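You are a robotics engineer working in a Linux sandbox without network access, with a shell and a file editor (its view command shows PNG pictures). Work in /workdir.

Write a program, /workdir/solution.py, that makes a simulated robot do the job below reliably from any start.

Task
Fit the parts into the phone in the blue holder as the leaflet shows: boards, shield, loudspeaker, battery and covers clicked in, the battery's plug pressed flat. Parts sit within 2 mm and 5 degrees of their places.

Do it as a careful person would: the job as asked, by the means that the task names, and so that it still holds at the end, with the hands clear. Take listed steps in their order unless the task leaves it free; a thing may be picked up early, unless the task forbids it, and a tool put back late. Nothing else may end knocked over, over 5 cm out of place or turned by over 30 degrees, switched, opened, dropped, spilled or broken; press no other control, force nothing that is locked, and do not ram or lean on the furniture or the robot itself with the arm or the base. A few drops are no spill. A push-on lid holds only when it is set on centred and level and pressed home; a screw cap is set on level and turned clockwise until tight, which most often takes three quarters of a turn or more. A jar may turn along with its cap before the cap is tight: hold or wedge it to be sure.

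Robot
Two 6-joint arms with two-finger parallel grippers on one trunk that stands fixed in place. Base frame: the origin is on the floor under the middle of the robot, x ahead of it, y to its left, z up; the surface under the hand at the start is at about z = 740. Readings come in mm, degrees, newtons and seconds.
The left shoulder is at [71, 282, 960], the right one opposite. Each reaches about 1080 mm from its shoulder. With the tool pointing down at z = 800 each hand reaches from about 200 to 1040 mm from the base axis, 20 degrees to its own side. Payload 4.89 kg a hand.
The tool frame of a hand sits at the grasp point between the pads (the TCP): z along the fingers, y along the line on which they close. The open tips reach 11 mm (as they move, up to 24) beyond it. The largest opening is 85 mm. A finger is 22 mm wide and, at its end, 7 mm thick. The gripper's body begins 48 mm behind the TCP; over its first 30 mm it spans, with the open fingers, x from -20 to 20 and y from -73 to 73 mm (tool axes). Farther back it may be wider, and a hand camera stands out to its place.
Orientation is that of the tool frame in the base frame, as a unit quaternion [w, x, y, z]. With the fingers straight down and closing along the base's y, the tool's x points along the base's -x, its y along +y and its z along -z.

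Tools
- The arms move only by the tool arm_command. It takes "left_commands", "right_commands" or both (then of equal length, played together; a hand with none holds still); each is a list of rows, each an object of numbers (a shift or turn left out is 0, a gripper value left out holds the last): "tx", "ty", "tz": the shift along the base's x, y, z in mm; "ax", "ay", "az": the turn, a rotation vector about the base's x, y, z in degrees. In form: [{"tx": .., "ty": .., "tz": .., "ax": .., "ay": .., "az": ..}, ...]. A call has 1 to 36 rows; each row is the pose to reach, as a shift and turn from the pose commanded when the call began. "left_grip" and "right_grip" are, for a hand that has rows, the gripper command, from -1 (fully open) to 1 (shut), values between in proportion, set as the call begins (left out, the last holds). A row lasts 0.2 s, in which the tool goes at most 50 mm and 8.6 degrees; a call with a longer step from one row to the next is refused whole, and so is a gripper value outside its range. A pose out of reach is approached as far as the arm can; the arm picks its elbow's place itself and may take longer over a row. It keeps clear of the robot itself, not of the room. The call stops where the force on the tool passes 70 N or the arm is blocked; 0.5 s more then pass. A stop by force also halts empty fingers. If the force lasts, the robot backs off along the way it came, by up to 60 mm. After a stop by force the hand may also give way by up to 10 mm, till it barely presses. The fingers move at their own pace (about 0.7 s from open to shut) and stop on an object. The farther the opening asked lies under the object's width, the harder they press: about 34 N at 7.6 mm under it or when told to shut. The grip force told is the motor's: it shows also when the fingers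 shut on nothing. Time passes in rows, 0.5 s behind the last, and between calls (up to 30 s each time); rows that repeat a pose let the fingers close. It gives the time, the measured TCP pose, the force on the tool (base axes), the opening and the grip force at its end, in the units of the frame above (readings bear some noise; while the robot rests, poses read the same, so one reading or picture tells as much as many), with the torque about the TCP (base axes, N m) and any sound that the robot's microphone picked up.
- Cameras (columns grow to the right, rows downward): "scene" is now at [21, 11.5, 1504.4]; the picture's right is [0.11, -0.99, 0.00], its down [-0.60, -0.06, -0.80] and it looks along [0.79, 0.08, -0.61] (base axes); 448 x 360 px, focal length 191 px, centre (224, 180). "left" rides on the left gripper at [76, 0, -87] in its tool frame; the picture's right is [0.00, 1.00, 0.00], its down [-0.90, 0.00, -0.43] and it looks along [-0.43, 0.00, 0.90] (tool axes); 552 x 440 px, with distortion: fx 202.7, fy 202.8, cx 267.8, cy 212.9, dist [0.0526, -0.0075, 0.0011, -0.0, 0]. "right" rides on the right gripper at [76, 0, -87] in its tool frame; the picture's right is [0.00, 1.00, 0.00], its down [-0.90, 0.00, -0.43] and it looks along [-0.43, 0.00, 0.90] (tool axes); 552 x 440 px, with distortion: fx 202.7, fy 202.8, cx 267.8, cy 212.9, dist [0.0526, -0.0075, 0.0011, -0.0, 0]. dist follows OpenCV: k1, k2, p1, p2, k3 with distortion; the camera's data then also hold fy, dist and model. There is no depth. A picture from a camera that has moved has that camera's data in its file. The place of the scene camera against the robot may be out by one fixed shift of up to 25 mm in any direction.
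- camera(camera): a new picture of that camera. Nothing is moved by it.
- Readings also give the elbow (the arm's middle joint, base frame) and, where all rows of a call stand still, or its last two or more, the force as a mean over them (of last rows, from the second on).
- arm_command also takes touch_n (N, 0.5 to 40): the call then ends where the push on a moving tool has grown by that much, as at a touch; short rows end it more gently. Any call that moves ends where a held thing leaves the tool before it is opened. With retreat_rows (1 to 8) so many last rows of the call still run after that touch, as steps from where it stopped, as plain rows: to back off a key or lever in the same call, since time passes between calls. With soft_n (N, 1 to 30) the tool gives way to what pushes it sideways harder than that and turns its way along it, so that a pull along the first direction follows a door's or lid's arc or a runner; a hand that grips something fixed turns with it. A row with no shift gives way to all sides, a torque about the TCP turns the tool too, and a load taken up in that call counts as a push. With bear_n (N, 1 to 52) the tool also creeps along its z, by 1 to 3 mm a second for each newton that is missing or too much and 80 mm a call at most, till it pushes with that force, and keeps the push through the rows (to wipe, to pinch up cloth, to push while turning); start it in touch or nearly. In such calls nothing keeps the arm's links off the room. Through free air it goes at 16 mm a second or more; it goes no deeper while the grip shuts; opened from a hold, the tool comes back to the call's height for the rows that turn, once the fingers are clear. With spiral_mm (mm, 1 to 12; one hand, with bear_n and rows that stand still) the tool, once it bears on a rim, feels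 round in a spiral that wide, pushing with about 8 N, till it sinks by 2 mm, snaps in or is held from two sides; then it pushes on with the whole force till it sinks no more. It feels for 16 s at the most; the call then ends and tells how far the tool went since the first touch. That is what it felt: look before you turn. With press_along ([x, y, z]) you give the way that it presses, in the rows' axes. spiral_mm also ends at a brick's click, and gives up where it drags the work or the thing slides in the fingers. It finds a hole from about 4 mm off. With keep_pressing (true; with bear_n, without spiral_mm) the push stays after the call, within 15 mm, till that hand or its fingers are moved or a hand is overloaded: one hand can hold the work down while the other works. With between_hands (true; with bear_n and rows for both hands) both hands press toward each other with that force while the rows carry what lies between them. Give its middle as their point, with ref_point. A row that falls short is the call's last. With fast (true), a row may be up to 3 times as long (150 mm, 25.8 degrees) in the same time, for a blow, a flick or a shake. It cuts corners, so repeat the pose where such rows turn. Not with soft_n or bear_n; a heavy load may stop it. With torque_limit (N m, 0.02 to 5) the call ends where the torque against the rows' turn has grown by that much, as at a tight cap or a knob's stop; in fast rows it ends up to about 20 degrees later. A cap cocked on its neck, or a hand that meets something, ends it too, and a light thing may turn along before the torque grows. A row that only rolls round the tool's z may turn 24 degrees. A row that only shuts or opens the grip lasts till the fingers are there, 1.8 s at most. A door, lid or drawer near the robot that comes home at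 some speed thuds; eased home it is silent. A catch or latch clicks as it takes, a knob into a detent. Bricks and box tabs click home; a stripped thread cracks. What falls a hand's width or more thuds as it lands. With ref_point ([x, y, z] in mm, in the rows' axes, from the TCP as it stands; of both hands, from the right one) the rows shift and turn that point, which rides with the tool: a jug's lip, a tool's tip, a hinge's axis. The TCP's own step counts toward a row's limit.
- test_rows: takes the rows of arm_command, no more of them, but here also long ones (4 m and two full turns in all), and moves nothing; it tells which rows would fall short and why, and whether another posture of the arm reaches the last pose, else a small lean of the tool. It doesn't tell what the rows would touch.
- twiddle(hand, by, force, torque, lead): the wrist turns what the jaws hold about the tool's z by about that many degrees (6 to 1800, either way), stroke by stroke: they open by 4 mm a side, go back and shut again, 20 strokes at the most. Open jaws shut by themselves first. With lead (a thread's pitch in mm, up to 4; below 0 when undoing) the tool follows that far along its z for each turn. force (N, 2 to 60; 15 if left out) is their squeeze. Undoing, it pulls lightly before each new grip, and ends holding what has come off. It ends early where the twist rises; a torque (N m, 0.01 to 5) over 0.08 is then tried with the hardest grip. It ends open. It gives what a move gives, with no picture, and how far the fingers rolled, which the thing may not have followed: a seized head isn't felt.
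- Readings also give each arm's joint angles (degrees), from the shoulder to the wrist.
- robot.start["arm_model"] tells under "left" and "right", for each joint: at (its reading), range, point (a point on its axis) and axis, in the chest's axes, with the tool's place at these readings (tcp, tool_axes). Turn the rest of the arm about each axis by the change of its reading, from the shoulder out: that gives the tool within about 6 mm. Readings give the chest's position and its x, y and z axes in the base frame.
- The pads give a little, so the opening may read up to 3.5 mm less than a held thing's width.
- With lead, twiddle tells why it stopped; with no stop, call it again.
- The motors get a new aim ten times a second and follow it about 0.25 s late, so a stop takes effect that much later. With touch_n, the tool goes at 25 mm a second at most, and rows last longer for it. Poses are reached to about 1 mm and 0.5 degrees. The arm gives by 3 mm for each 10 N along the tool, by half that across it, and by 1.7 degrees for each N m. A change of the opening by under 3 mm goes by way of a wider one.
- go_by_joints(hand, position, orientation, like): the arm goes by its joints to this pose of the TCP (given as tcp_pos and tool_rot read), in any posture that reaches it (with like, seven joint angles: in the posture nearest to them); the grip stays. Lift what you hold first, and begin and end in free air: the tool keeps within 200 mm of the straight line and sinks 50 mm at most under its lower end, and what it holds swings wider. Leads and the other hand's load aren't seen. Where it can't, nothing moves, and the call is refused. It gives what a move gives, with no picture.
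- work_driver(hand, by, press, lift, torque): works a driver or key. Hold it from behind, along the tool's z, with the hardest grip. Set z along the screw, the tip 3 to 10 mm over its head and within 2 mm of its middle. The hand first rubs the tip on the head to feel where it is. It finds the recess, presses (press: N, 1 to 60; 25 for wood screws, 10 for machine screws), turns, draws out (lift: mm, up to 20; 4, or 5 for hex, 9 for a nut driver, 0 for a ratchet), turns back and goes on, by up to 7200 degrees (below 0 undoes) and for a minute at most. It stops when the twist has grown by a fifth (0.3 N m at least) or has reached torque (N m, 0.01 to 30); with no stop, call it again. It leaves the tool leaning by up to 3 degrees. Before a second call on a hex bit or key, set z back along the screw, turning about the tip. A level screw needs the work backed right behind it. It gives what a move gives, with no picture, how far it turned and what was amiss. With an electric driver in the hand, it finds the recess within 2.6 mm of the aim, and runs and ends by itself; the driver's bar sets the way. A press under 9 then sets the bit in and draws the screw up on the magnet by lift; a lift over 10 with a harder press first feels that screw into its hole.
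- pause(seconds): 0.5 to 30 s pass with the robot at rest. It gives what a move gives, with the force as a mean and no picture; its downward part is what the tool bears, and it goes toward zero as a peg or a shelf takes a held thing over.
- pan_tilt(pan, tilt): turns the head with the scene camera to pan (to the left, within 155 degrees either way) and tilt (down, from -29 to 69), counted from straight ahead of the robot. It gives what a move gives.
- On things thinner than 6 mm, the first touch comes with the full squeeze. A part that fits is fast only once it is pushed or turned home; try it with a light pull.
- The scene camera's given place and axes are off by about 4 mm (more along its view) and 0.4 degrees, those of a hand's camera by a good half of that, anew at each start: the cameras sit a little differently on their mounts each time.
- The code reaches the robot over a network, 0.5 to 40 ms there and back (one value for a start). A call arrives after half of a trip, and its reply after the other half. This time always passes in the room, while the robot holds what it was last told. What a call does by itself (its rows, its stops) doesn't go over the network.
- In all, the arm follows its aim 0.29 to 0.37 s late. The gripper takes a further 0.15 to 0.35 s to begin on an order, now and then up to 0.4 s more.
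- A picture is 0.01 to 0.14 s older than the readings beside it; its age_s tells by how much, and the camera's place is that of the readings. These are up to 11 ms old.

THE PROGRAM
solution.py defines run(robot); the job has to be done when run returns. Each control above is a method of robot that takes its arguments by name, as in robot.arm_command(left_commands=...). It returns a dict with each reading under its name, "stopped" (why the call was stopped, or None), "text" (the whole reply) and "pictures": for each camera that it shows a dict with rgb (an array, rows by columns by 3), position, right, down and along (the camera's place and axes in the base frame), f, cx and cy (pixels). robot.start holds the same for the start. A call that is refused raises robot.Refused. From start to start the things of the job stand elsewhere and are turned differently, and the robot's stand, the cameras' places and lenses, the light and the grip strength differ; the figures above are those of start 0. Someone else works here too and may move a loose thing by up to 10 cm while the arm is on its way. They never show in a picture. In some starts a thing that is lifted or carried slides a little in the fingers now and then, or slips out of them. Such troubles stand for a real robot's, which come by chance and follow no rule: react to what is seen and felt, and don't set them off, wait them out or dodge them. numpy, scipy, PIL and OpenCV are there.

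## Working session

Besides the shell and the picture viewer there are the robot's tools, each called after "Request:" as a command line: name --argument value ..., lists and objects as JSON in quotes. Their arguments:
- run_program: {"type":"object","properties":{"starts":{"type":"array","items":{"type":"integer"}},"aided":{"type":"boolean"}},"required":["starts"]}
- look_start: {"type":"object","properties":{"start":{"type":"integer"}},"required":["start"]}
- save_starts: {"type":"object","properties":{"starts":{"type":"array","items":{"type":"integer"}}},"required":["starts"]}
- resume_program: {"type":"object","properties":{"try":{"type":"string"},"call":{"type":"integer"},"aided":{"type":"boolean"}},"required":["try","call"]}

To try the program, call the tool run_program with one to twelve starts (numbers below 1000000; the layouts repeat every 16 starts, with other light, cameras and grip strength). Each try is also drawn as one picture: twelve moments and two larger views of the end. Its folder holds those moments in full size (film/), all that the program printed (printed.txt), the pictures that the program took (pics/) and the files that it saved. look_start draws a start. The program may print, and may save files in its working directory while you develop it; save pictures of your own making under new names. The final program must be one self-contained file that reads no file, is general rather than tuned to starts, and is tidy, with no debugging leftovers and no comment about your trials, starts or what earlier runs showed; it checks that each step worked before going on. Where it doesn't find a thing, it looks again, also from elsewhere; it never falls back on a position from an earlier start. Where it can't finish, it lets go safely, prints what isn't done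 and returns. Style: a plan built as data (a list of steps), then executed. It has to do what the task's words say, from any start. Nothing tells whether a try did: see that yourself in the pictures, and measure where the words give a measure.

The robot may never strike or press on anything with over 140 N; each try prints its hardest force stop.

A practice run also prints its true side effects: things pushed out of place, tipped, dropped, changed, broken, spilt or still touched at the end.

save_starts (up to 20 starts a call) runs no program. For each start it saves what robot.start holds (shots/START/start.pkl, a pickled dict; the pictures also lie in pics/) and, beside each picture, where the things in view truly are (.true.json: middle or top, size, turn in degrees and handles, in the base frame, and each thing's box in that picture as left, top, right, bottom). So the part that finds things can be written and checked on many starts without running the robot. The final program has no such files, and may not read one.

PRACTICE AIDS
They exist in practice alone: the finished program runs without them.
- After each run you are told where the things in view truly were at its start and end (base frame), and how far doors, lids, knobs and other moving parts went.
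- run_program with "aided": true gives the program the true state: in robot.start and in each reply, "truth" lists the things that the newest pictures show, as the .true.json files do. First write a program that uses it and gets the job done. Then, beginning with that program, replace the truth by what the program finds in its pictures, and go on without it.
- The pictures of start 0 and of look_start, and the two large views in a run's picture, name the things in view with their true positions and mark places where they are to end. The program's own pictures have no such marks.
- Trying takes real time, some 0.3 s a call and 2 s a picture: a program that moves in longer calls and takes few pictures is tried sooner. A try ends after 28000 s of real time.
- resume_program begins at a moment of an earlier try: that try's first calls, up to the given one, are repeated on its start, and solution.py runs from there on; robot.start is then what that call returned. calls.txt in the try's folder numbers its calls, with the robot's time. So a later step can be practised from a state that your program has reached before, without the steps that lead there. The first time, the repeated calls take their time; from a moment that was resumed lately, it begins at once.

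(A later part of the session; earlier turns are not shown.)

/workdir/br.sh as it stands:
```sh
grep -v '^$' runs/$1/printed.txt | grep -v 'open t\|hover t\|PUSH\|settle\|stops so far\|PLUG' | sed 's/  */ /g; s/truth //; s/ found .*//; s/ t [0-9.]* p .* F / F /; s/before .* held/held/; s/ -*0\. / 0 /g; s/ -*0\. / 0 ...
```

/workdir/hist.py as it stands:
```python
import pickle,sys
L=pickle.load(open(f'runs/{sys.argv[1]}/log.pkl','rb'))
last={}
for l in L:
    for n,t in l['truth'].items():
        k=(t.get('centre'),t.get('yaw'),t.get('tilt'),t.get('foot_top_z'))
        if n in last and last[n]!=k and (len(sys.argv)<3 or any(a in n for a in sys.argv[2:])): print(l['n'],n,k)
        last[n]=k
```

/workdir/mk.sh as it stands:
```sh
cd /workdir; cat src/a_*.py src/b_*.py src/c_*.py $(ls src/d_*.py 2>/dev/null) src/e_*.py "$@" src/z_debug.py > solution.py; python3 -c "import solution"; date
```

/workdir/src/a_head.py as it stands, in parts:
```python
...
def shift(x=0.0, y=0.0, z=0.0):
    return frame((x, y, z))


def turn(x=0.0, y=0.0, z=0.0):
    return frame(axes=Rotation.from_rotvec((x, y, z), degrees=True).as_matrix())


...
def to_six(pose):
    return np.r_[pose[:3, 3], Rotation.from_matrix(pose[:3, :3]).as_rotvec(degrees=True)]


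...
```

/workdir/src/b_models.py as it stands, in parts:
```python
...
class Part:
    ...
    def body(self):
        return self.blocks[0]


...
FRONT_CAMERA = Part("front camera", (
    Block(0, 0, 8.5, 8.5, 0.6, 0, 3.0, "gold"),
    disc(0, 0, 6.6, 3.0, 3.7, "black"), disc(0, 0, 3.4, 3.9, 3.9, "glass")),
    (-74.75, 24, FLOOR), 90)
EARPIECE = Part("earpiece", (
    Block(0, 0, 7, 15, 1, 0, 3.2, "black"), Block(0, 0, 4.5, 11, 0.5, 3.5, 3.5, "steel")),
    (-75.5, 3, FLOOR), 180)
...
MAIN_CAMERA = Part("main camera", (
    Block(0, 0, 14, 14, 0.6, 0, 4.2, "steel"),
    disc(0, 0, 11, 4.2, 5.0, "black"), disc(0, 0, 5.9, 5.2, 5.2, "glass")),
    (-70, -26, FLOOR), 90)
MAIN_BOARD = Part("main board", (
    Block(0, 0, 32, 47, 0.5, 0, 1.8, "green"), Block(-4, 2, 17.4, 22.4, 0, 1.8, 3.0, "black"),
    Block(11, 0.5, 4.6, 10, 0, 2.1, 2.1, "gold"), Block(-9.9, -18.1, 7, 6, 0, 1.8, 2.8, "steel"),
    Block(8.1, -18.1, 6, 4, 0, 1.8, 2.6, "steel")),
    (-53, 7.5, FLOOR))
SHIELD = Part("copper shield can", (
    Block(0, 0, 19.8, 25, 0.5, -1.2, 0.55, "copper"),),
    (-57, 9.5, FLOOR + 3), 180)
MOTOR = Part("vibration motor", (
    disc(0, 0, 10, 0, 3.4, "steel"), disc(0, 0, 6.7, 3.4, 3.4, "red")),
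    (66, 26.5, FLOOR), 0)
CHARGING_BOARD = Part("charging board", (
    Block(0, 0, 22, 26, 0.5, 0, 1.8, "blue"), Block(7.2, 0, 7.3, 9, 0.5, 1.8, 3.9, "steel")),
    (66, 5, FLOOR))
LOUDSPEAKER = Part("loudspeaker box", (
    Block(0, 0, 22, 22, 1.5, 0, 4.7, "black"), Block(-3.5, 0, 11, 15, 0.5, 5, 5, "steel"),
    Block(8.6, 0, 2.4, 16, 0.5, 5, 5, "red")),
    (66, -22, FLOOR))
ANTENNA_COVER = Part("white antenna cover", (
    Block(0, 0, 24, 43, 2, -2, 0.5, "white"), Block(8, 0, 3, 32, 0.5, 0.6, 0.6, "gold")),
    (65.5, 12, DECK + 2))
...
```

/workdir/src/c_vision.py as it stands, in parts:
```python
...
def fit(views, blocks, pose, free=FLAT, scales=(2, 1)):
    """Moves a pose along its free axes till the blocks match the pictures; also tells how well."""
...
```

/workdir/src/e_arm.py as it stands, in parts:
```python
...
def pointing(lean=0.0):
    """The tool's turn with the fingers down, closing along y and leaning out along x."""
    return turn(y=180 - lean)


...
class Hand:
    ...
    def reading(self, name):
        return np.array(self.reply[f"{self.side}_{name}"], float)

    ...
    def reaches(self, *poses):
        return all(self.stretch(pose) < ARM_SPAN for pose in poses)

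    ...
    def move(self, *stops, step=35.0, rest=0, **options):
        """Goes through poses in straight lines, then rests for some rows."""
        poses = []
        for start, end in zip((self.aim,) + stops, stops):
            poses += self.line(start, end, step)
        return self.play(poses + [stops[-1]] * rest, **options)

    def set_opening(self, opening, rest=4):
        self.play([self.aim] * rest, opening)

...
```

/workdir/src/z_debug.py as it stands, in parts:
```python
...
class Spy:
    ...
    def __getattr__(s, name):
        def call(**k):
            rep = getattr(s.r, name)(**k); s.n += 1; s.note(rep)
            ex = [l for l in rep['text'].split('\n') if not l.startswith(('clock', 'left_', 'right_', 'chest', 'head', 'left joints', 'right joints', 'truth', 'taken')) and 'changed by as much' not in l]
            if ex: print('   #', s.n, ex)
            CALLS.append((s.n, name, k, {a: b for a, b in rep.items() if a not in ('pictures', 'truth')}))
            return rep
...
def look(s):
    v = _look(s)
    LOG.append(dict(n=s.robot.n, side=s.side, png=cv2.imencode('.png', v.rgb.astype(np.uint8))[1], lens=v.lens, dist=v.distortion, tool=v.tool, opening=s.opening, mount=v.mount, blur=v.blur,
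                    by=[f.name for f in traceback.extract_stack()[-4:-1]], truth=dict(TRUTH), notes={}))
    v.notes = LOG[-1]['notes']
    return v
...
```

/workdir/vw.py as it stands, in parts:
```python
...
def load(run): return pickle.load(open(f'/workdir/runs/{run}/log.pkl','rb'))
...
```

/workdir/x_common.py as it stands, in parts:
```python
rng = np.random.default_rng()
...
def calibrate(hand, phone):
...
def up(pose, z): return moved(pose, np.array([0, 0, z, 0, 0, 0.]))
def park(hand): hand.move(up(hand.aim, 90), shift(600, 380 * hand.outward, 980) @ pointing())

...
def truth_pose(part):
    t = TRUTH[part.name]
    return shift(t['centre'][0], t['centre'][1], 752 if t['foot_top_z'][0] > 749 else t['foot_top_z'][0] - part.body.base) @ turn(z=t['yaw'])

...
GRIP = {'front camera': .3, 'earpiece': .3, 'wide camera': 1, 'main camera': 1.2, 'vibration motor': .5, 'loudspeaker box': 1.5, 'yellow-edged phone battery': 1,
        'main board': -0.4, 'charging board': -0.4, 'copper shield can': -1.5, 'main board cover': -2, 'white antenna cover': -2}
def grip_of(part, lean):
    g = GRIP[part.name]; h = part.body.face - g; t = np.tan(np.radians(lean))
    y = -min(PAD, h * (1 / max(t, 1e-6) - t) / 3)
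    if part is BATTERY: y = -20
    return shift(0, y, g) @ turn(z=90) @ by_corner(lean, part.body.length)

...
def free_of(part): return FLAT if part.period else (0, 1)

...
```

```bash
cd /workdir && python3 hist.py 014_start15 "phone frame" motor holder "board cover"; grep -v '^$' runs/014_start15/printed.txt | sed 's/  */ /g' | grep -A22 '== charging' | tail -11 | cut -c1-150; sh br.sh 014_start15 | sed -n '96,135p'; grep -n "stopped" runs/014_start15/printed.txt | cut -c1-250; python3 vw.py 014_start15 208-238,288-296
```

```text
215 vibration motor ([865.0, 171.0, 750.0], -134.0, 62, [743.0, 757.0])
235 main board cover ([861.0, 258.0, 751.0], -91.0, 0, [750.0, 753.0])
235 vibration motor ([866.0, 171.0, 750.0], -142.0, 64, [743.0, 757.0])
238 main board cover ([862.0, 253.0, 759.0], -92.0, 3, [757.0, 762.0])
238 vibration motor ([866.0, 167.0, 759.0], -178.0, 89, [752.0, 766.0])
240 main board cover ([855.0, 180.0, 771.0], -80.0, 14, [762.0, 781.0])
240 vibration motor ([958.0, 5.0, 745.0], 112.0, 95, [738.0, 752.0])
247 main board cover ([856.0, 179.0, 749.0], -81.0, 7, [745.0, 753.0])
296 empty phone frame ([815.0, -2.0, 756.0], -90.0, 2, [750.0, 763.0])
310 empty phone frame ([815.0, -3.0, 756.0], -90.0, 2, [750.0, 763.0])
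331 empty phone frame ([815.0, -7.0, 757.0], -90.0, 2, [750.0, 763.0])
340 empty phone frame ([815.0, -5.0, 757.0], -90.0, 2, [750.0, 763.0])
350 empty phone frame ([815.0, -5.0, 756.0], -90.0, 2, [750.0, 763.0])
371 empty phone frame ([815.0, -8.0, 757.0], -90.0, 2, [750.0, 763.0])
395 empty phone frame ([815.0, -9.0, 757.0], -90.0, 2, [750.0, 763.0])
399 empty phone frame ([815.0, -10.0, 757.0], -90.0, 2, [750.0, 763.0])
447 main board cover ([856.0, 179.0, 749.0], -81.0, 8, [745.0, 753.0])
450 main board cover ([856.0, 178.0, 749.0], -81.0, 6, [745.0, 753.0])
452 main board cover ([856.0, 178.0, 749.0], -81.0, 7, [745.0, 753.0])
473 main board cover ([856.0, 178.0, 746.0], -82.0, 0, [745.0, 748.0])
 before [-0.01 -0.46 -0.31 -0.11 -0. -0.23] 0.9 held [-0.13 -0.39 -0.31 -0.11 -0. -0.46] 1.21 [767.0, 771.0] 0 22.1 13.5
 # 275 ['stops so far: 1, the hardest at 93 N']
 phone [-0.14 0.21 0. 0. 0. -0.03] 1.37 slid [ 0.11 0.36 -0. 0. -0. 0.24] 0.69 truth dx 0.00 dy -1.00 yaw 1.0 tilt 1 z [763.0, 767.0]
 # 277 ['stops so far: 1, the hardest at 93 N']
 # 278 ['stops so far: 1, the hardest at 93 N']
 # 279 ['stops so far: 1, the hardest at 93 N']
 # 280 ['stops so far: 1, the hardest at 93 N']
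 # 281 ['stops so far: 1, the hardest at 93 N']
 # 282 ['stops so far: 1, the hardest at 93 N']
 # 283 ['stops so far: 1, the hardest at 93 N']
 settle (6, array([ 0.27, 0.07, -0.21]))
== yellow-edged phone battery right lean 0
[385] down F [-0.7 -0.6 0.7] w 85.0 0.0
[387] closed 8 F [ 0.3 -0.3 1.8] w 84.4 24.4
 held [-0.29 -0.61 0.04 -0.22 -0.35 -0.25] 1.11 [766.0, 771.0] 0 84.4 24.8
 phone [ 0.09 0.29 0 0 0 -0.04] 0.95 slid [ 0.04 0.03 0 0 0 -0.36] 1.62 dx -8.00 dy 1.00 yaw 0.0 tilt 0 z [758.0, 763.0]
 RELEASE yellow-edged phone battery kin [ 0.24 0.98 5.75 0.27 -0.17 0.25] dx -8.00 dy 1.00 yaw 0.0 tilt 0 z [758.0, 763.0]
 PLACED [-0.79 2.53 0 0 0 -0.48] 1.26 dx -9.00 dy 0.00 yaw 0.0 tilt 0 z [757.0, 762.0] call 399
 TOUCH over 4.09
[403] wiggle F [1.1 0.1 5.6] w 0.1 24.8
 WIGGLE over 3.99
 PLACED [-0.65 2.82 0 0 0 -1.01] 1.17 dx -8.00 dy 0.00 yaw -1.0 tilt 0 z [757.0, 762.0] call 408
{'name': 'battery ribbon plug', 'centre': [823.0, 36.0, 761.0], 'handles': [[823.0, 37.0, 761.0]], 'moves': 'turns', 'axis': [1.0, -0.01, 0.0], 'pivot
== main board cover left lean 0
[448] closed 4 F [-5.6 8.5 23.2] w 42.3 8.1
 held [ 0.01 -1.01 -2.85 -0.52 -1.12 -1.11] 1.54 [745.0, 753.0] 6 40.0 0.1
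 MISSED
== main board cover left lean 0
[471] closed 4 F [-4.9 7.8 24.8] w 42.4 8.2
 held [-0.13 -3.06 -2.84 -0.43 -1.12 2. ] 1.28 [745.0, 748.0] 0 40.0 0.0
 MISSED
real 799 cpu 12
99:   # 237 ['stopped in row 3 (left hand): the held thing left the tool; the commanded pose is now the measured one']
101:   # 239 ['stops so far: 1, the hardest at 93 N', 'stopped in row 4 (left hand): the force on the tool passed its limit at 93 N (the readings are from after the stop); the commanded pose is now the measured one']
```

View /workdir/pics/v.png

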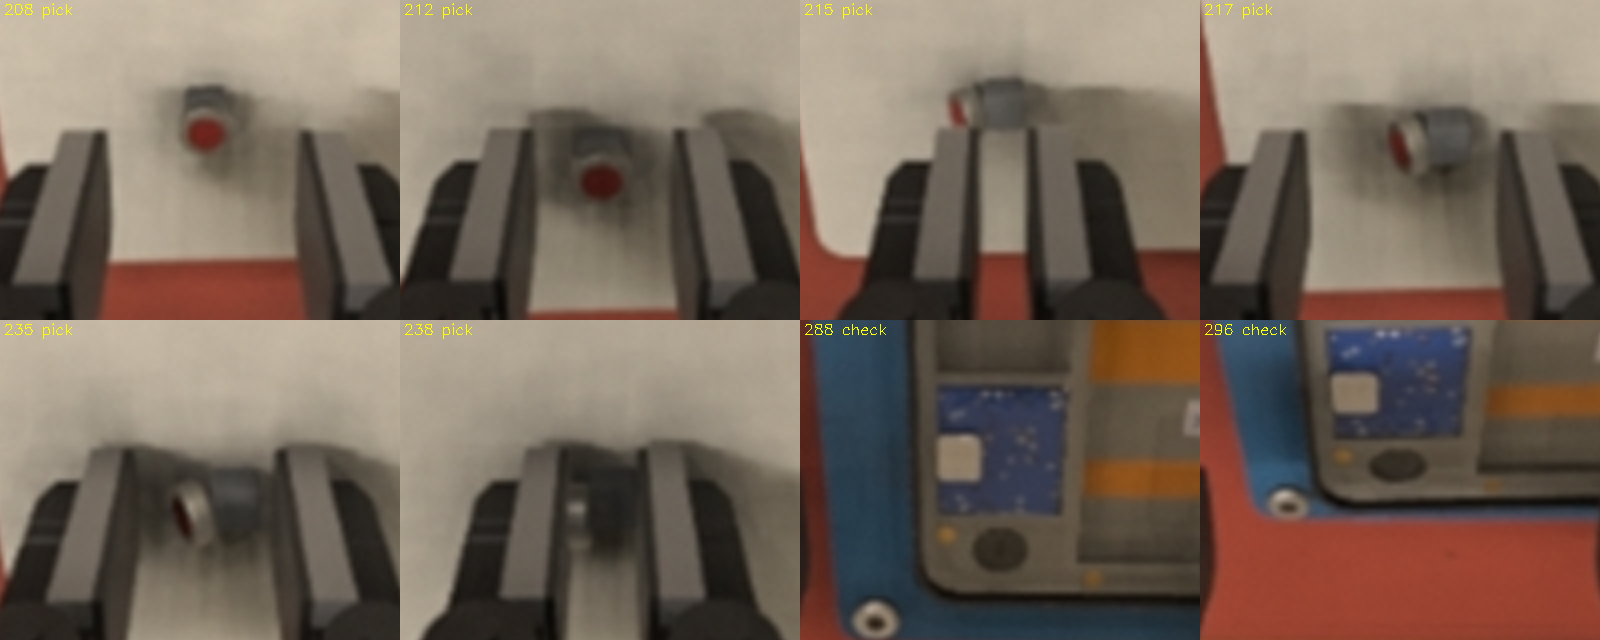

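```bash
cd /workdir && cat > calls.py <<'EOF'
import pickle,sys,numpy as np
C=pickle.load(open(f'/workdir/runs/{sys.argv[1]}/calls.pkl','rb')); a,b=map(int,sys.argv[2].split('-'))
for n,name,k,r in C:
    if a<=n<=b:
        if name!='arm_command': print(n,name); continue
        s='left' if 'left_commands' in k else 'right'; rows=k[s+'_commands']
        print(n,len(rows),[round(v,1) for v in rows[-1].values()],{a:(round(85*(1-b)/2,1) if 'grip' in a else b) for a,b in k.items() if 'commands' not in a},r['clock'],r[s+'_tcp_pos'],r[s+'_wrist_force'],r[s+'_grip_width'],r[s+'_gripper_force'],(r['stopped'] or '')[:70],r.get('heard',''))
EOF
python3 calls.py 014_start15 209-215;  python3 calls.py 014_start15 284-296
```

```text
209 3 [0.1, 0.3, -9.0, 0.0, -0.0, -0.0] {'left_grip': 22.0} 270.7 [861.3, 177.5, 783.7] [-0.2, 1.2, 1.2] 21.6 0.1  
210 3 [0.0, 0.0, -6.0, 0.0, -0.0, -0.0] {} 272.0 [862.2, 177.5, 777.7] [-0.4, 0.9, 0.1] 21.6 0.1  
211 3 [0.0, 0.1, -0.0, 0.0, -0.0, -0.0] {} 273.2 [862.5, 178.5, 777.6] [-0.3, 0.0, 0.4] 21.6 0.0  
212 camera
213 4 [0.0, 0.0, 0.0, 0.0, -0.0, -0.0] {'left_grip': 6.8} 275.7 [862.0, 178.2, 779.3] [-0.3, -1.0, 2.5] 7.4 0.6  
214 3 [0.0, 0.0, 15.0, 0.0, -0.0, -0.0] {} 277.0 [862.9, 177.9, 793.0] [-0.3, -0.3, -1.2] 7.4 0.0  
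215 camera
284 camera
285 4 [0.0, 0.0, 0.0, -0.0, 0.0, -0.0] {'right_grip': 26.0} 384.7 [819.5, -66.6, 783.2] [0.2, 0.9, -0.9] 26.5 0.0  
286 1 [0.0, 0.0, 5.0, -0.0, 0.0, -0.0] {} 385.5 [819.7, -65.7, 787.3] [-0.6, -0.3, 0.0] 26.5 0.0  
287 4 [0.0, 0.0, 5.0, -0.0, 0.0, -0.0] {'right_grip': 62.0} 387.0 [819.7, -65.7, 793.1] [-0.6, 0.0, 0.5] 62.3 0.0  
288 camera
289 6 [2.0, 1.0, 5.5, 0.2, -19.9, -0.5] {'right_grip': 0.0} 388.9 [821.9, -63.7, 798.5] [-0.7, -0.8, 0.3] 0.4 25.8  
290 2 [0.0, 0.0, -8.0, -0.0, -0.0, 0.0] {} 390.0 [822.1, -64.7, 791.2] [-0.2, -0.2, -0.9] 0.4 26.1  
291 20 [0.0, 0.0, -10.0, 0.0, -0.0, 0.0] {'touch_n': 2} 394.7 [821.9, -64.0, 781.9] [0.2, 1.2, 0.4] 0.4 25.0 stopped in row 20 (right hand): the force on the tool changed by as mu snap
292 3 [0.0, 0.0, -3.0, 0.0, -0.0, -0.0] {} 395.9 [821.9, -64.3, 781.8] [-0.3, 2.8, 3.4] 0.4 25.2  
293 3 [0.0, 0.0, -3.0, 0.0, -0.0, -0.0] {} 397.2 [821.9, -64.3, 781.5] [-1.5, 3.2, 7.7] 0.4 24.9  
294 4 [0.5, -2.3, 19.5, -0.1, -0.1, 0.1] {} 398.6 [822.3, -67.0, 796.0] [0.5, -0.5, -0.7] 0.4 25.8  
295 4 [0.0, 0.0, 0.0, 0.0, -0.0, -0.0] {'right_grip': 60.0} 400.9 [822.7, -67.1, 796.2] [-0.4, 0.7, 0.3] 60.6 0.1  
296 camera
```

```bash
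cd /workdir && for s in 3 4 5; do echo "##### $s"; sh br.sh 014_start$s | grep -v 'PLACED\|RELEASE' | sed 's/phone .* slid/slid/; s/F \[.* \([-0-9.]*\) *\] w/Fz \1 w/; s/ tilt/ t/' | tr '\n' ' ' | sed 's/==/\n==/g; s/  */ /g' | cut -c1-420; echo; done
```

```text
##### 3
calib right [ 914.93 -100.18 750. 0 0 -89.91] 1.6730422019958495 [-0.78 -2.9 -0.92 0.03 -0.06 -0.1 ] 1.016230040575582 call 17 calib left [ 915.11 -100.23 750. 0 0 -89.95] 1.861375641822815 [ 2.22 1.63 1.32 -0.13 0.02 -0.01] 1.0023456034394485 call 28 
== front camera right lean 16 [37] closed 2.5 Fz -0.1 w 8.4 18.6 held [-0.07 -0.39 0.13 -0.13 0.05 -1.76] 2.26 [767.0, 771.0] 0 8.4 19.4 slid [ 0 -0.47 0 0 0 -4.02] 0.87 dx -0.25 dy 1.00 yaw 0.0 t 0 z [760.0, 764.0] TOUCH over -0.01 
== earpiece right lean 10 [63] closed 3.2 Fz 0.4 w 6.8 24.7 held [-0.07 0.58 -0.14 -0.34 0.08 0.62] 2.03 [767.0, 771.0] 0 6.8 24.4 slid [-0.04 0.11 0 0 0 -0.68] 1.17 dx -0.50 dy -1.00 yaw -1.0 t 0 z [760.0, 764.0] TOUCH over 1.29 [78] wiggle Fz 1.6 w 0.0 17.9 WIGGLE over 0.19 
== wide camera left lean 14 [94] closed 1.8 Fz -0.7 w 10.7 13.3 held [-0.04 -0.76 0.22 -0.29 0.2 0 ] 2.41 [767.0, 773.0] 0 10.7 13.3 slid [-0.15 0.38 0 0 0 -3.23] 1.35 dx 2.00 dy 0.00 yaw 0.0 t 0 z [761.0, 767.0] TOUCH over 0.19 
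== main camera right lean 2 [131] closed 4 Fz 5.7 w 9.7 3.9 # 132 ['stopped in row 3 (right hand): the held thing left the tool; the commanded pose is now the measured one'] held [ -1. 3.56 -0.28 -0.02 0.35 -30.69] 0.76 [752.0, 757.0] 0 8.9 0.0 MISSED 
== main camera right lean 2 [144] closed 4 Fz 0.3 w 13.9 12.1 held [-0.13 0.24 0.21 0.16 -0.23 -5.73] 2.02 [767.0, 773.0] 1 13.9 11.6 slid [ 0.04 -0.25 0 0 0 5.54] 2.06 dx 0.00 dy 0.00 yaw 5.0 t 1 z [761.0, 766.0] TOUCH over 0.19 
== main board right lean 10 [178] closed 4 Fz 0.3 w 31.8 13.9 held [-0.02 -0.72 -0.31 -0.35 -0.28 -0.74] 1.52 [766.0, 770.0] 1 31.8 13.3 slid [-0.09 0.26 0 0 0 0.35] 1.29 dx -1.00 dy 0.50 yaw 1.0 t 1 z [760.0, 764.0] # 197 ['heard: snap'] TOUCH over -0.01 
== copper shield can right lean 10 [209] closed 4 Fz 0.2 w 20.3 13.6 held [ 0.19 0.3 -0.07 0.02 -0.09 -1.86] 1.25 [766.0, 768.0] 1 20.3 13.3 slid [-0.03 -0.31 0 0 0 0.95] 1.3 dx 0.00 dy -0.50 yaw 1.0 t 1 z [759.0, 761.0] # 229 ['heard: snap'] TOUCH over 0.94 [230] wiggle Fz 3.6 w 0.0 17.8 WIGGLE over 0.44 
== vibration motor right lean 16 [244] closed 1.8 Fz 0.3 w 10.0 5.4 held [-0.23 0.53 0.25 -0.26 -0.18 0.13] 1.48 [766.0, 770.0] 1 10.0 5.4 slid [ 0.14 -0.08 0 0 0 0 ] 0.94 dx 1.00 dy -0.50 yaw -19.0 t 1 z [760.0, 764.0] TOUCH over -0.11 
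== charging board right lean 2 [277] closed 4 Fz 0.5 w 21.9 13.0 held [-0.18 -0.25 0.06 0.16 -0.04 -2.16] 1.4 [766.0, 771.0] 2 21.9 13.3 slid [-0.04 -0.04 0 0 0 -0.1 ] 0.82 dx 0.00 dy 1.00 yaw 2.0 t 2 z [762.0, 767.0] # 294 ['heard: snap'] TOUCH over 0.19 
== loudspeaker box right lean 4 # 305 ['stopped in row 4 (right hand): the held thing left the tool; the commanded pose is now the measured one'] [305] closed 4 Fz 1.9 w 16.6 0.8 held [ 0.11 1.26 0.1 0.11 -0.08 -8.21] 0.63 [752.0, 757.0] 0 18.0 0.2 MISSED 
== loudspeaker box right lean 4 # 313 ['stopped in row 4 (right hand): the held thing left the tool; the commanded pose is now the measured one'] [313] closed 4 Fz 0.5 w 18.0 0.1 held [ 0.92 2.13 0 0.09 0.11 -4.16] 0.7 [745.0, 760.0] 30 18.0 0.0 MISSED 
== white antenna cover right lean 2 [325] closed 4 Fz 0.4 w 19.8 0.1 held [-0.3 -1.42 -0.43 0.06 0.06 6.48] 0.42 [750.0, 753.0] 0 19.8 0.1 MISSED 
== white antenna cover right lean 2 [338] closed 4 Fz 2.3 w 20.0 0.1 held [ 0.47 -6.28 -0.43 0.05 0.08 -0.14] 0.8 [750.0, 753.0] 0 20.0 0.0 MISSED 
== yellow-edged phone battery right lean 0 [346] down Fz 0.4 w 85.2 0.1 [348] closed 8 Fz 0.2 w 84.0 26.3 held [-0.55 -0.7 -0.65 -0.12 -0.11 0.1 ] 1.27 [766.0, 771.0] 0 84.0 26.4 slid [ 0.16 0.37 0 0 0 -0.04] 1.31 dx 0.00 dy 2.00 yaw 0.0 t 0 z [761.0, 766.0] # 364 ['heard: snap'] TOUCH over 0.29 # 380 ['heard: thud'] {'name': 'battery ribbon plug', 'centre': [923.0, -60.0, 757.0], 'handles': [[923.0, -59.0, 758.0]], 
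== main board cover left lean 22 [395] closed 4 Fz 0.1 w 43.9 10.9 held [-0.08 0.62 -0.32 0.1 -0.08 -0.41] 1.51 [764.0, 768.0] 1 43.9 10.8 slid [ 0.06 -0.08 0 0 0 0.37] 1.17 dx -1.30 dy 0.00 yaw 0.0 t 1 z [760.0, 764.0] # 414 ['heard: snap'] TOUCH over 0.38 real 676 cpu 10 

##### 4
calib right [865.01 -50.34 750. 0 0 -89.95] 1.6553464889526368 [ 1.08 -2.27 -0.32 -0.05 0.02 -0.06] 1.0466305623461902 call 17 calib left [865.01 -50.22 750. 0 0 -89.84] 1.8929641723632813 [-0.6 -1.77 0.94 -0.18 0.22 -0.02] 1.0769492051390452 call 28 
== front camera left lean 4 [35] closed 2.5 Fz 1.3 w 8.6 17.3 held [ 0.22 1.3 -0.35 0.1 -0.06 0.61] 3.25 [767.0, 772.0] 1 8.6 17.5 slid [-0.1 0.3 0 0 0 12.34] 1.49 dx -1.25 dy -1.00 yaw 0.0 t 0 z [761.0, 765.0] TOUCH over -0.01 
== earpiece left lean 0 [68] closed 1.8 Fz w 7.1 21.5 held [ 0.2 -0.61 -0.29 -0.22 -0.14 0.55] 2.13 [767.0, 771.0] 0 6.8 21.5 slid [ 0.09 0.2 0 0 0 -0.96] 0.82 dx 0.50 dy 1.00 yaw 0.0 t 0 z [761.0, 765.0] TOUCH over 1.09 [82] wiggle Fz 4.4 w 0.0 15.3 WIGGLE over 0.09 
== wide camera left lean 0 [93] closed 3.2 Fz 0.5 w 10.8 12.8 held [ 0.07 -0.71 -0.03 -0.1 -0.13 -1.02] 2.51 [767.0, 772.0] 1 10.8 11.9 slid [ 0.15 0.42 0 0 0 -1.93] 1.56 dx 0.00 dy 1.00 yaw 1.0 t 1 z [761.0, 766.0] TOUCH over 1.39 [109] wiggle Fz 3.7 w 0.0 14.3 WIGGLE over 0.59 
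== main camera left lean 0 [120] closed 4 Fz 0.7 w 14.1 12.6 held [ 0.16 0.89 -0.16 -0.11 -0.12 -1.28] 2.45 [767.0, 772.0] 0 14.1 12.2 slid [-0.05 -0.23 0 0 0 6.62] 1.95 dx 0.00 dy -2.00 yaw 2.0 t 0 z [759.0, 765.0] TOUCH over 0.19 
== main board left lean 2 [148] closed 4 Fz 0.3 w 32.0 12.6 held [ 0.04 0.21 0.28 -0.07 0.14 0.4 ] 1.53 [767.0, 770.0] 0 32.0 12.1 # 151 ['stopped in row 8 (left hand): the held thing left the tool; the commanded pose is now the measured one'] slid [ 1.91 -4.2 0 0 0 2.92] 0.37 dx -58.00 dy -21.50 yaw 0.0 t 29 z [740.0, 758.0] TOUCH over -3.41 
== copper shield can left lean 2 [179] closed 4 Fz 0.6 w 19.8 12.2 held [ 0.08 0.1 0.16 0 0.38 -0.23] 1.46 [766.0, 769.0] 1 19.8 12.1 slid [-1.6 -0.82 0 0 0 0.91] 1.01 dx 1.00 dy 0.50 yaw 0.0 t 1 z [760.0, 762.0] TOUCH over -1.86 
== vibration motor right lean 14 [207] closed 1.8 Fz 0.2 w 9.2 13.2 held [ 0.1 1.09 0 0.06 -0.05 0.01] 2.12 [767.0, 771.0] 0 9.2 13.2 # 210 ['stopped in row 8 (right hand): the held thing left the tool; the commanded pose is now the measured one'] slid [ 0.4 -0.22 0 0 0 0 ] 0.91 dx -224.00 dy -37.50 yaw 7.0 t 0 z [745.0, 749.0] TOUCH over -0.81 
== charging board right lean 0 [243] closed 4 Fz 0.8 w 22.1 12.7 held [-0.13 -0.09 0.19 0 0 -0.78] 1.34 [767.0, 771.0] 0 22.1 11.8 slid [-0.07 0.15 0 0 0 -0.91] 0.98 dx 1.00 dy 0.00 yaw 0.0 t 0 z [761.0, 765.0] # 257 ['heard: snap'] TOUCH over 0.09 
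== loudspeaker box right lean 0 [272] closed 4 Fz 0.5 w 21.8 11.9 held [ 0.31 -0.68 0.39 0 -0.34 -0.68] 2.09 [767.0, 772.0] 0 21.8 11.7 slid [-0.03 0.17 0 0 0 0.78] 1.63 dx 1.00 dy 0.00 yaw 1.0 t 0 z [760.0, 764.0] # 287 ['heard: snap'] TOUCH over -0.01 
== white antenna cover right lean 0 [298] closed 4 Fz -0.5 w 24.0 12.0 held [0.04 0.49 0.3 0.01 0.11 0.56] 0.83 [765.0, 768.0] 1 24.0 11.9 slid [ 0.06 -0.28 0 0 0 0.18] 1.37 dx -0.50 dy -1.00 yaw 0.0 t 1 z [761.0, 764.0] # 316 ['heard: snap'] TOUCH over 0.69 
== yellow-edged phone battery right lean 0 [329] down Fz -0.5 w 85.2 0.1 [331] closed 8 Fz 0.9 w 83.9 23.3 held [-0.28 -0.29 -0.03 0.01 0.11 -0.09] 1.52 [767.0, 772.0] 0 83.9 23.5 slid [ 0.21 0.34 0 0 0 0.15] 1.27 dx 1.00 dy -1.00 yaw 0.0 t 0 z [761.0, 766.0] # 352 ['heard: snap'] TOUCH over 0.49 # 367 ['heard: thud'] {'name': 'battery ribbon plug', 'centre': [873.0, -10.0, 757.0], 'handles': [[873.0, -8.0, 758.0]], 
== main board cover left lean 2 [384] closed 4 Fz -0.1 w 44.1 9.9 held [-0.02 0.68 -0.19 -0.07 -0.08 0.5 ] 1.58 [765.0, 769.0] 1 44.1 10.6 slid [-0.03 0.03 0 0 0 0.14] 1.69 dx 0.70 dy -2.00 yaw -1.0 t 1 z [761.0, 765.0] # 402 ['heard: snap'] TOUCH over 0.34 real 646 cpu 10 

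##### 5
calib right [964.96 -50.17 750. 0 0 -89.81] 1.6311081409454347 [ 0.21 -2.79 -0.81 -0.21 0.07 0.05] 0.9147361254234933 call 17 calib left [965.11 -50.02 750. 0 0 -89.9 ] 1.6856771230697631 [ 3.98 2.78 -1.27 0.01 -0.06 -0.02] 0.7665698021976258 call 28 
== front camera left lean 30 [37] closed 1.8 Fz -0.6 w 8.8 18.6 held [ 0.08 1.12 -0.22 -0.11 -0.12 -5.6 ] 1.62 [767.0, 772.0] 0 8.8 18.6 slid [ 0.29 -0.97 0 0 0 -0.87] 0.9 dx 0.75 dy 0.00 yaw 0.0 t 0 z [762.0, 766.0] TOUCH over 0.13 
== earpiece left lean 24 [68] closed 1.8 Fz w 7.1 6.7 held [-0.03 0.17 -0.1 0.19 -0.08 -0.06] 2.22 [767.0, 771.0] 0 7.1 6.2 slid [-0. 0.11 0 0 0 -0.26] 1.16 dx 0.50 dy 0.00 yaw 0.0 t 0 z [760.0, 764.0] TOUCH over 0.81 [89] wiggle Fz 2.9 w 0.0 16.8 WIGGLE over 0.41 
== wide camera left lean 18 [101] closed 1.8 Fz 0.2 w 10.8 4.1 held [-0.19 0.62 0.18 -0.23 0.03 1.1 ] 2.26 [768.0, 773.0] 0 10.8 4.4 slid [ 0.04 -0.04 0 0 0 -3.85] 1.48 dx 2.00 dy -1.00 yaw -1.0 t 0 z [760.0, 766.0] TOUCH over 0.29 
== main camera left lean 16 [128] closed 4 Fz 0.7 w 14.1 11.3 held [ 0.08 0.26 -0.27 0.11 -0.11 -2.65] 1.24 [767.0, 772.0] 0 14.1 11.7 slid [-0.04 -0.25 0 0 0 2.01] 1.22 dx -1.00 dy 0.00 yaw 2.0 t 0 z [758.0, 763.0] TOUCH over 0.09 
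== main board left lean 28 [154] closed 4 Fz w 32.1 13.1 held [-0.06 1.15 -0.34 -0.13 0.11 -0.52] 1.36 [767.0, 770.0] 1 32.1 12.9 slid [ 0.03 -0.05 0 0 0 0.03] 1.05 dx 0.00 dy -1.50 yaw 1.0 t 1 z [760.0, 764.0] # 167 ['heard: snap'] TOUCH over 0.66 
== copper shield can left lean 28 [184] closed 4 Fz 0.4 w 19.8 12.7 held [ 0.03 1.94 0.04 -0.03 0.31 0.1 ] 1.46 [766.0, 768.0] 1 19.8 13.1 slid [-0.14 0.68 0 0 0 0.82] 1.22 dx 0.00 dy 0.50 yaw 0.0 t 1 z [761.0, 763.0] # 200 ['heard: snap'] TOUCH over 0.81 [201] wiggle Fz 4.2 w 0.2 17.2 WIGGLE over 0.51 
== vibration motor right lean 36 [216] closed 3.2 Fz 0.7 w 10.0 16.4 held [-0.17 0.82 0.19 -0.02 -0.19 -0.08] 1.58 [767.0, 771.0] 1 10.0 16.5 slid [ 0.12 -0.06 0 0 0 0 ] 1.47 dx -1.00 dy -1.50 yaw -30.0 t 1 z [761.0, 764.0] TOUCH over -0.01 
== charging board right lean 14 [247] closed 4 Fz -0.1 w 21.9 13.1 held [-0.16 0.78 -0.26 0.1 -0.01 -1.19] 1.14 [766.0, 771.0] 1 21.9 12.5 slid [ 0.01 -0.04 0 0 0 0.22] 0.92 dx 1.00 dy -1.00 yaw 2.0 t 1 z [762.0, 767.0] # 265 ['heard: snap'] TOUCH over 0.09 
== loudspeaker box right lean 6 [279] closed 4 Fz 0.8 w 22.1 12.9 held [-0.12 0.57 -0.39 -0.02 -0.03 0.03] 1.75 [767.0, 771.0] 0 22.1 13.1 slid [ 0 0.2 0 0 0 0.52] 1.45 dx 0.00 dy 0.00 yaw 0.0 t 0 z [759.0, 764.0] # 292 ['heard: snap'] TOUCH over -0.11 
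== white antenna cover right lean 16 [303] closed 4 Fz 0.7 w 23.9 12.3 held [-0.17 0.55 0.11 -0.04 -0.03 0.69] 1.22 [765.0, 768.0] 2 23.9 13.3 slid [-0.02 -0.01 0 0 0 0.09] 1.36 dx -0.50 dy -2.00 yaw -1.0 t 2 z [762.0, 765.0] # 317 ['heard: snap'] TOUCH over 0.29 
== yellow-edged phone battery right lean 14 [329] down Fz w 85.0 0.0 [331] closed 8 Fz 3.1 w 84.3 26.8 held [ 0.22 -0.7 -0.54 -0.15 -0.3 -0.37] 1.27 [766.0, 770.0] 0 84.3 26.2 slid [-0.07 -0.07 0 0 0 -0.32] 1.54 dx 0.00 dy 1.00 yaw 0.0 t 0 z [760.0, 765.0] # 348 ['heard: snap'] TOUCH over 0.49 {'name': 'battery ribbon plug', 'centre': [973.0, -10.0, 757.0], 'handles': [[973.0, -8.0, 757.0]], 'moves': 'turns', 'axis':
== main board cover left lean 28 [379] closed 4 Fz 0.8 w 44.3 11.1 held [-0.14 0.25 -0.24 -0.01 -0.19 0.17] 1.4 [766.0, 769.0] 0 44.3 10.3 # 382 ['stopped in row 8 (left hand): the held thing left the tool; the commanded pose is now the measured one'] slid [-1.04 -0.47 0 0 0 -0.29] 0.29 dx -66.30 dy -12.00 yaw -7.0 t 0 z [740.0, 743.0] TOUCH over -0.89 real 663 cpu 11 
```

```bash
cd /workdir && python3 calls.py 014_start3 128-132;  python3 calls.py 014_start3 303-314; python3 calls.py 014_start3 323-326; python3 calls.py 014_start3 336-339; python3 vw.py 014_start3 130-133,304-340
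```

```text
128 3 [0.3, -0.1, 0.2, -0.0, 0.0, -0.0] {} 193.2 [750.4, 134.9, 777.9] [-0.4, 0.6, -0.1] 26.1 0.0  
129 3 [0.2, -0.1, -0.0, -0.0, 0.0, -0.0] {} 194.5 [751.3, 134.6, 778.1] [0.1, -0.1, 0.8] 26.1 0.1  
130 camera
131 4 [0.0, 0.0, 0.0, -0.0, 0.0, -0.0] {'right_grip': 10.0} 196.9 [751.7, 134.8, 781.1] [-0.7, -0.7, 5.7] 9.7 3.9  
132 3 [0.0, 0.0, 15.0, -0.0, 0.0, -0.0] {} 198.1 [750.9, 134.3, 786.0] [0.1, -0.8, -0.3] 8.9 0.0 stopped in row 3 (right hand): the held thing left the tool; the comma 
303 3 [0.0, 0.0, -6.0, -0.0, 0.0, 0.0] {} 419.4 [968.5, -303.9, 778.0] [0.4, -0.7, -0.6] 34.0 0.1  
304 camera
305 4 [0.0, 0.0, 0.0, -0.0, 0.0, 0.0] {'right_grip': 18.0} 421.2 [968.5, -304.1, 780.9] [0.7, -0.3, 1.9] 16.6 0.8 stopped in row 4 (right hand): the held thing left the tool; the comma 
306 3 [0.0, 0.0, 15.0, -0.0, 0.0, 0.0] {} 422.5 [968.4, -304.0, 795.6] [0.0, 0.1, -0.2] 18.0 0.2  
307 camera
308 5 [0.8, 2.3, -2.8, -0.2, -0.1, -0.2] {'right_grip': 42.0} 424.3 [968.5, -302.0, 793.3] [-0.3, 0.3, 0.9] 42.0 0.0  
309 camera
310 3 [-0.4, 0.4, -9.0, 0.0, 0.0, -0.8] {'right_grip': 34.0} 425.7 [968.4, -301.5, 783.7] [-0.2, 0.1, 0.4] 34.1 0.1  
311 3 [0.0, 0.0, -6.0, 0.0, 0.0, -0.0] {} 427.0 [968.4, -301.5, 778.1] [0.2, 0.8, -0.4] 34.1 0.1  
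312 camera
313 4 [0.0, 0.0, 0.0, 0.0, 0.0, -0.0] {'right_grip': 18.0} 429.1 [968.5, -302.1, 780.3] [0.1, -0.9, 0.5] 18.0 0.1 stopped in row 4 (right hand): the held thing left the tool; the comma 
314 3 [0.0, 0.0, 15.0, 0.0, 0.0, -0.0] {} 430.4 [968.5, -302.2, 795.5] [-0.1, 0.1, 0.4] 18.0 0.0  
323 3 [-0.0, -0.0, -0.1, -0.0, 0.0, 0.0] {} 440.7 [969.5, -416.1, 774.6] [-0.6, 0.7, 0.6] 35.9 0.1  
324 camera
325 4 [0.0, 0.0, 0.0, -0.0, 0.0, 0.0] {'right_grip': 20.0} 442.9 [969.4, -416.1, 774.3] [-0.6, -0.8, 0.4] 19.8 0.1  
326 3 [0.0, 0.0, 15.0, -0.0, 0.0, 0.0] {} 444.2 [969.5, -416.0, 788.7] [0.2, 1.3, 0.0] 19.8 0.1  
336 3 [0.0, 0.0, 0.1, -0.0, 0.0, 0.0] {} 455.3 [969.9, -421.8, 774.6] [-0.3, -0.8, -0.5] 35.9 0.0  
337 camera
338 4 [0.0, 0.0, 0.0, -0.0, 0.0, 0.0] {'right_grip': 20.0} 457.2 [970.3, -421.7, 776.3] [-0.5, 0.7, 2.3] 20.0 0.1  
339 3 [0.0, 0.0, 15.0, -0.0, 0.0, 0.0] {} 458.6 [969.2, -421.6, 789.1] [0.1, -0.2, 1.1] 20.0 0.0  
```

View /workdir/pics/v.png

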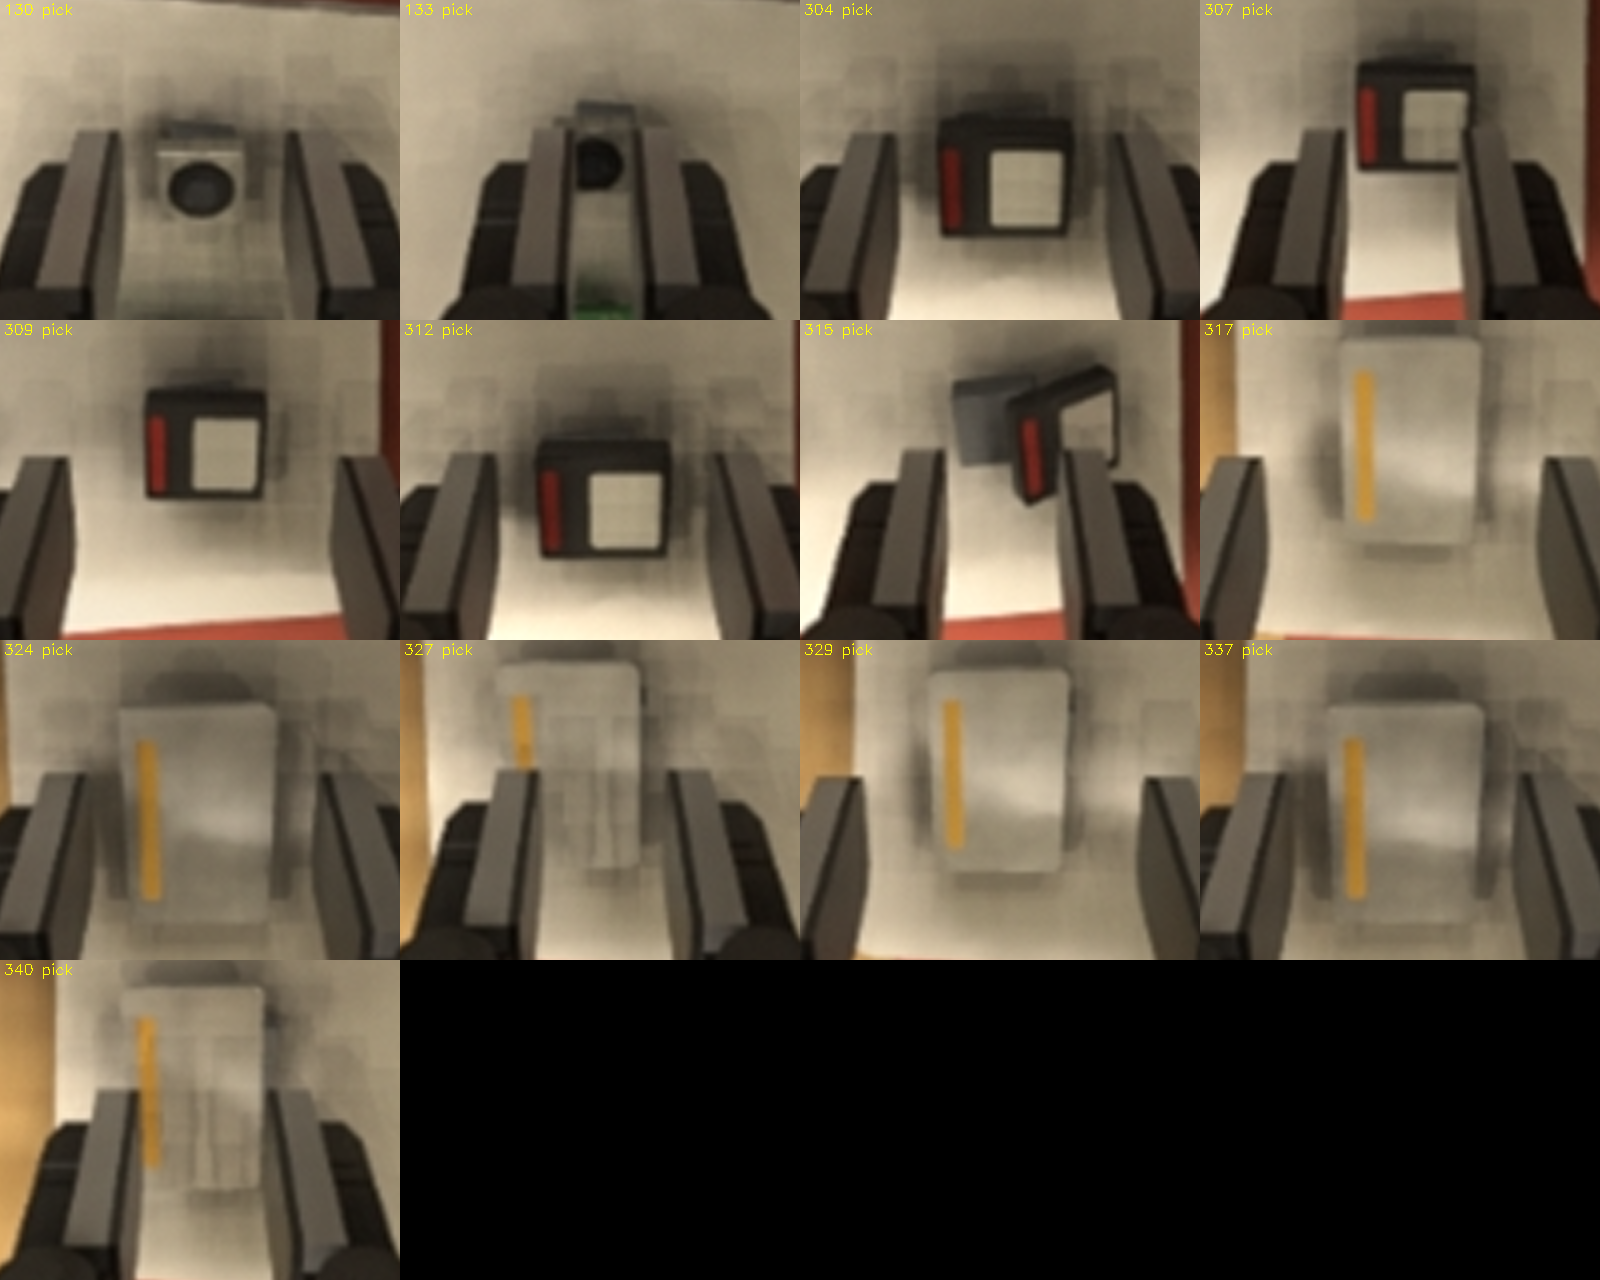

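```bash
cd /workdir && sed -i "s/and 'changed by as much' not in l\]/and 'changed by as much' not in l and 'stops so far' not in l]/" src/z_debug.py && cat > e9.py <<'EOF'

def run(robot):
    left = Hand(robot, 'left'); right = Hand(robot, 'right')
    side = rng.random() < 0.65
    left.move(shift(680, 150, 980) @ pointing()); left.look(); left.move(shift(730, 50, 930) @ pointing()); left.look()
    phone = shift(*TRUTH['empty phone frame']['centre'][:2], 750) @ turn(z=-90)
    hand = left if side else right
    park(right if side else left)
    calibrate(hand, phone)
    parts = (FRONT_CAMERA, EARPIECE, MAIN_CAMERA, MOTOR, SHIELD, MAIN_BOARD) if side else (LOUDSPEAKER, ANTENNA_COVER, CHARGING_BOARD)
    hand.move(shift(*TRUTH['small parts board' if side else 'battery parts board']['centre'][:2], 880) @ shift(0, -30) @ pointing(10)); hand.look()
    for part in parts:
        if part.name not in TRUTH: continue
        w = part.body.length; pose = truth_pose(part)
        hand.move(up(hand.aim, 20), up(pose @ grip_of(part, 0), 25), opening=w + 12)
        ds = np.sort(rng.uniform(-1.5, 0.9 if part.body.face - part.body.base < 3 else 1.6, 7 if side else 12))
        for d in ds:
            GRIP[part.name] = part.body.base + d
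            for lean in (0, 8, 12, 16):
                grip = grip_of(part, lean)
                if hand.reaches(pose @ grip): break
            hand.move(up(pose @ grip, 0), step=8, opening=w + 12, rest=2)
            t = TRUTH[part.name]
            v = hand.look()
            if TRUTH[part.name]['tilt'] > 2: print('FELL', part.name); break
            pose, m = max((fit([v], part.blocks, p, free_of(part), (1,)) for p in (pose, truth_pose(part))), key=lambda r: r[1])
            off = to_six(grip @ inv(hand.pose) @ pose)
            z0 = hand.pose[2, 3]
            staged = rng.integers(2); sq = rng.choice([1.8, 3.5])
            if staged: hand.set_opening(w + 2, 2)
            hand.set_opening(w - sq)
            print(f'GR {part.name[:9]:9s} d {d - off[2]:5.2f} lean {lean} staged {staged} sq {sq} offx {off[0]:5.2f} rise {hand.pose[2,3]-z0:5.2f} Fz {hand.reading("wrist_force")[2]:5.1f} dw {hand.opening - w:5.1f} F {hand.reading("gripper_force"):5.1f}')
            hand.set_opening(w + 12, 2)
EOF
sh mk.sh x_common.py e9.py
```

```text
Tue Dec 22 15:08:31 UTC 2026
```

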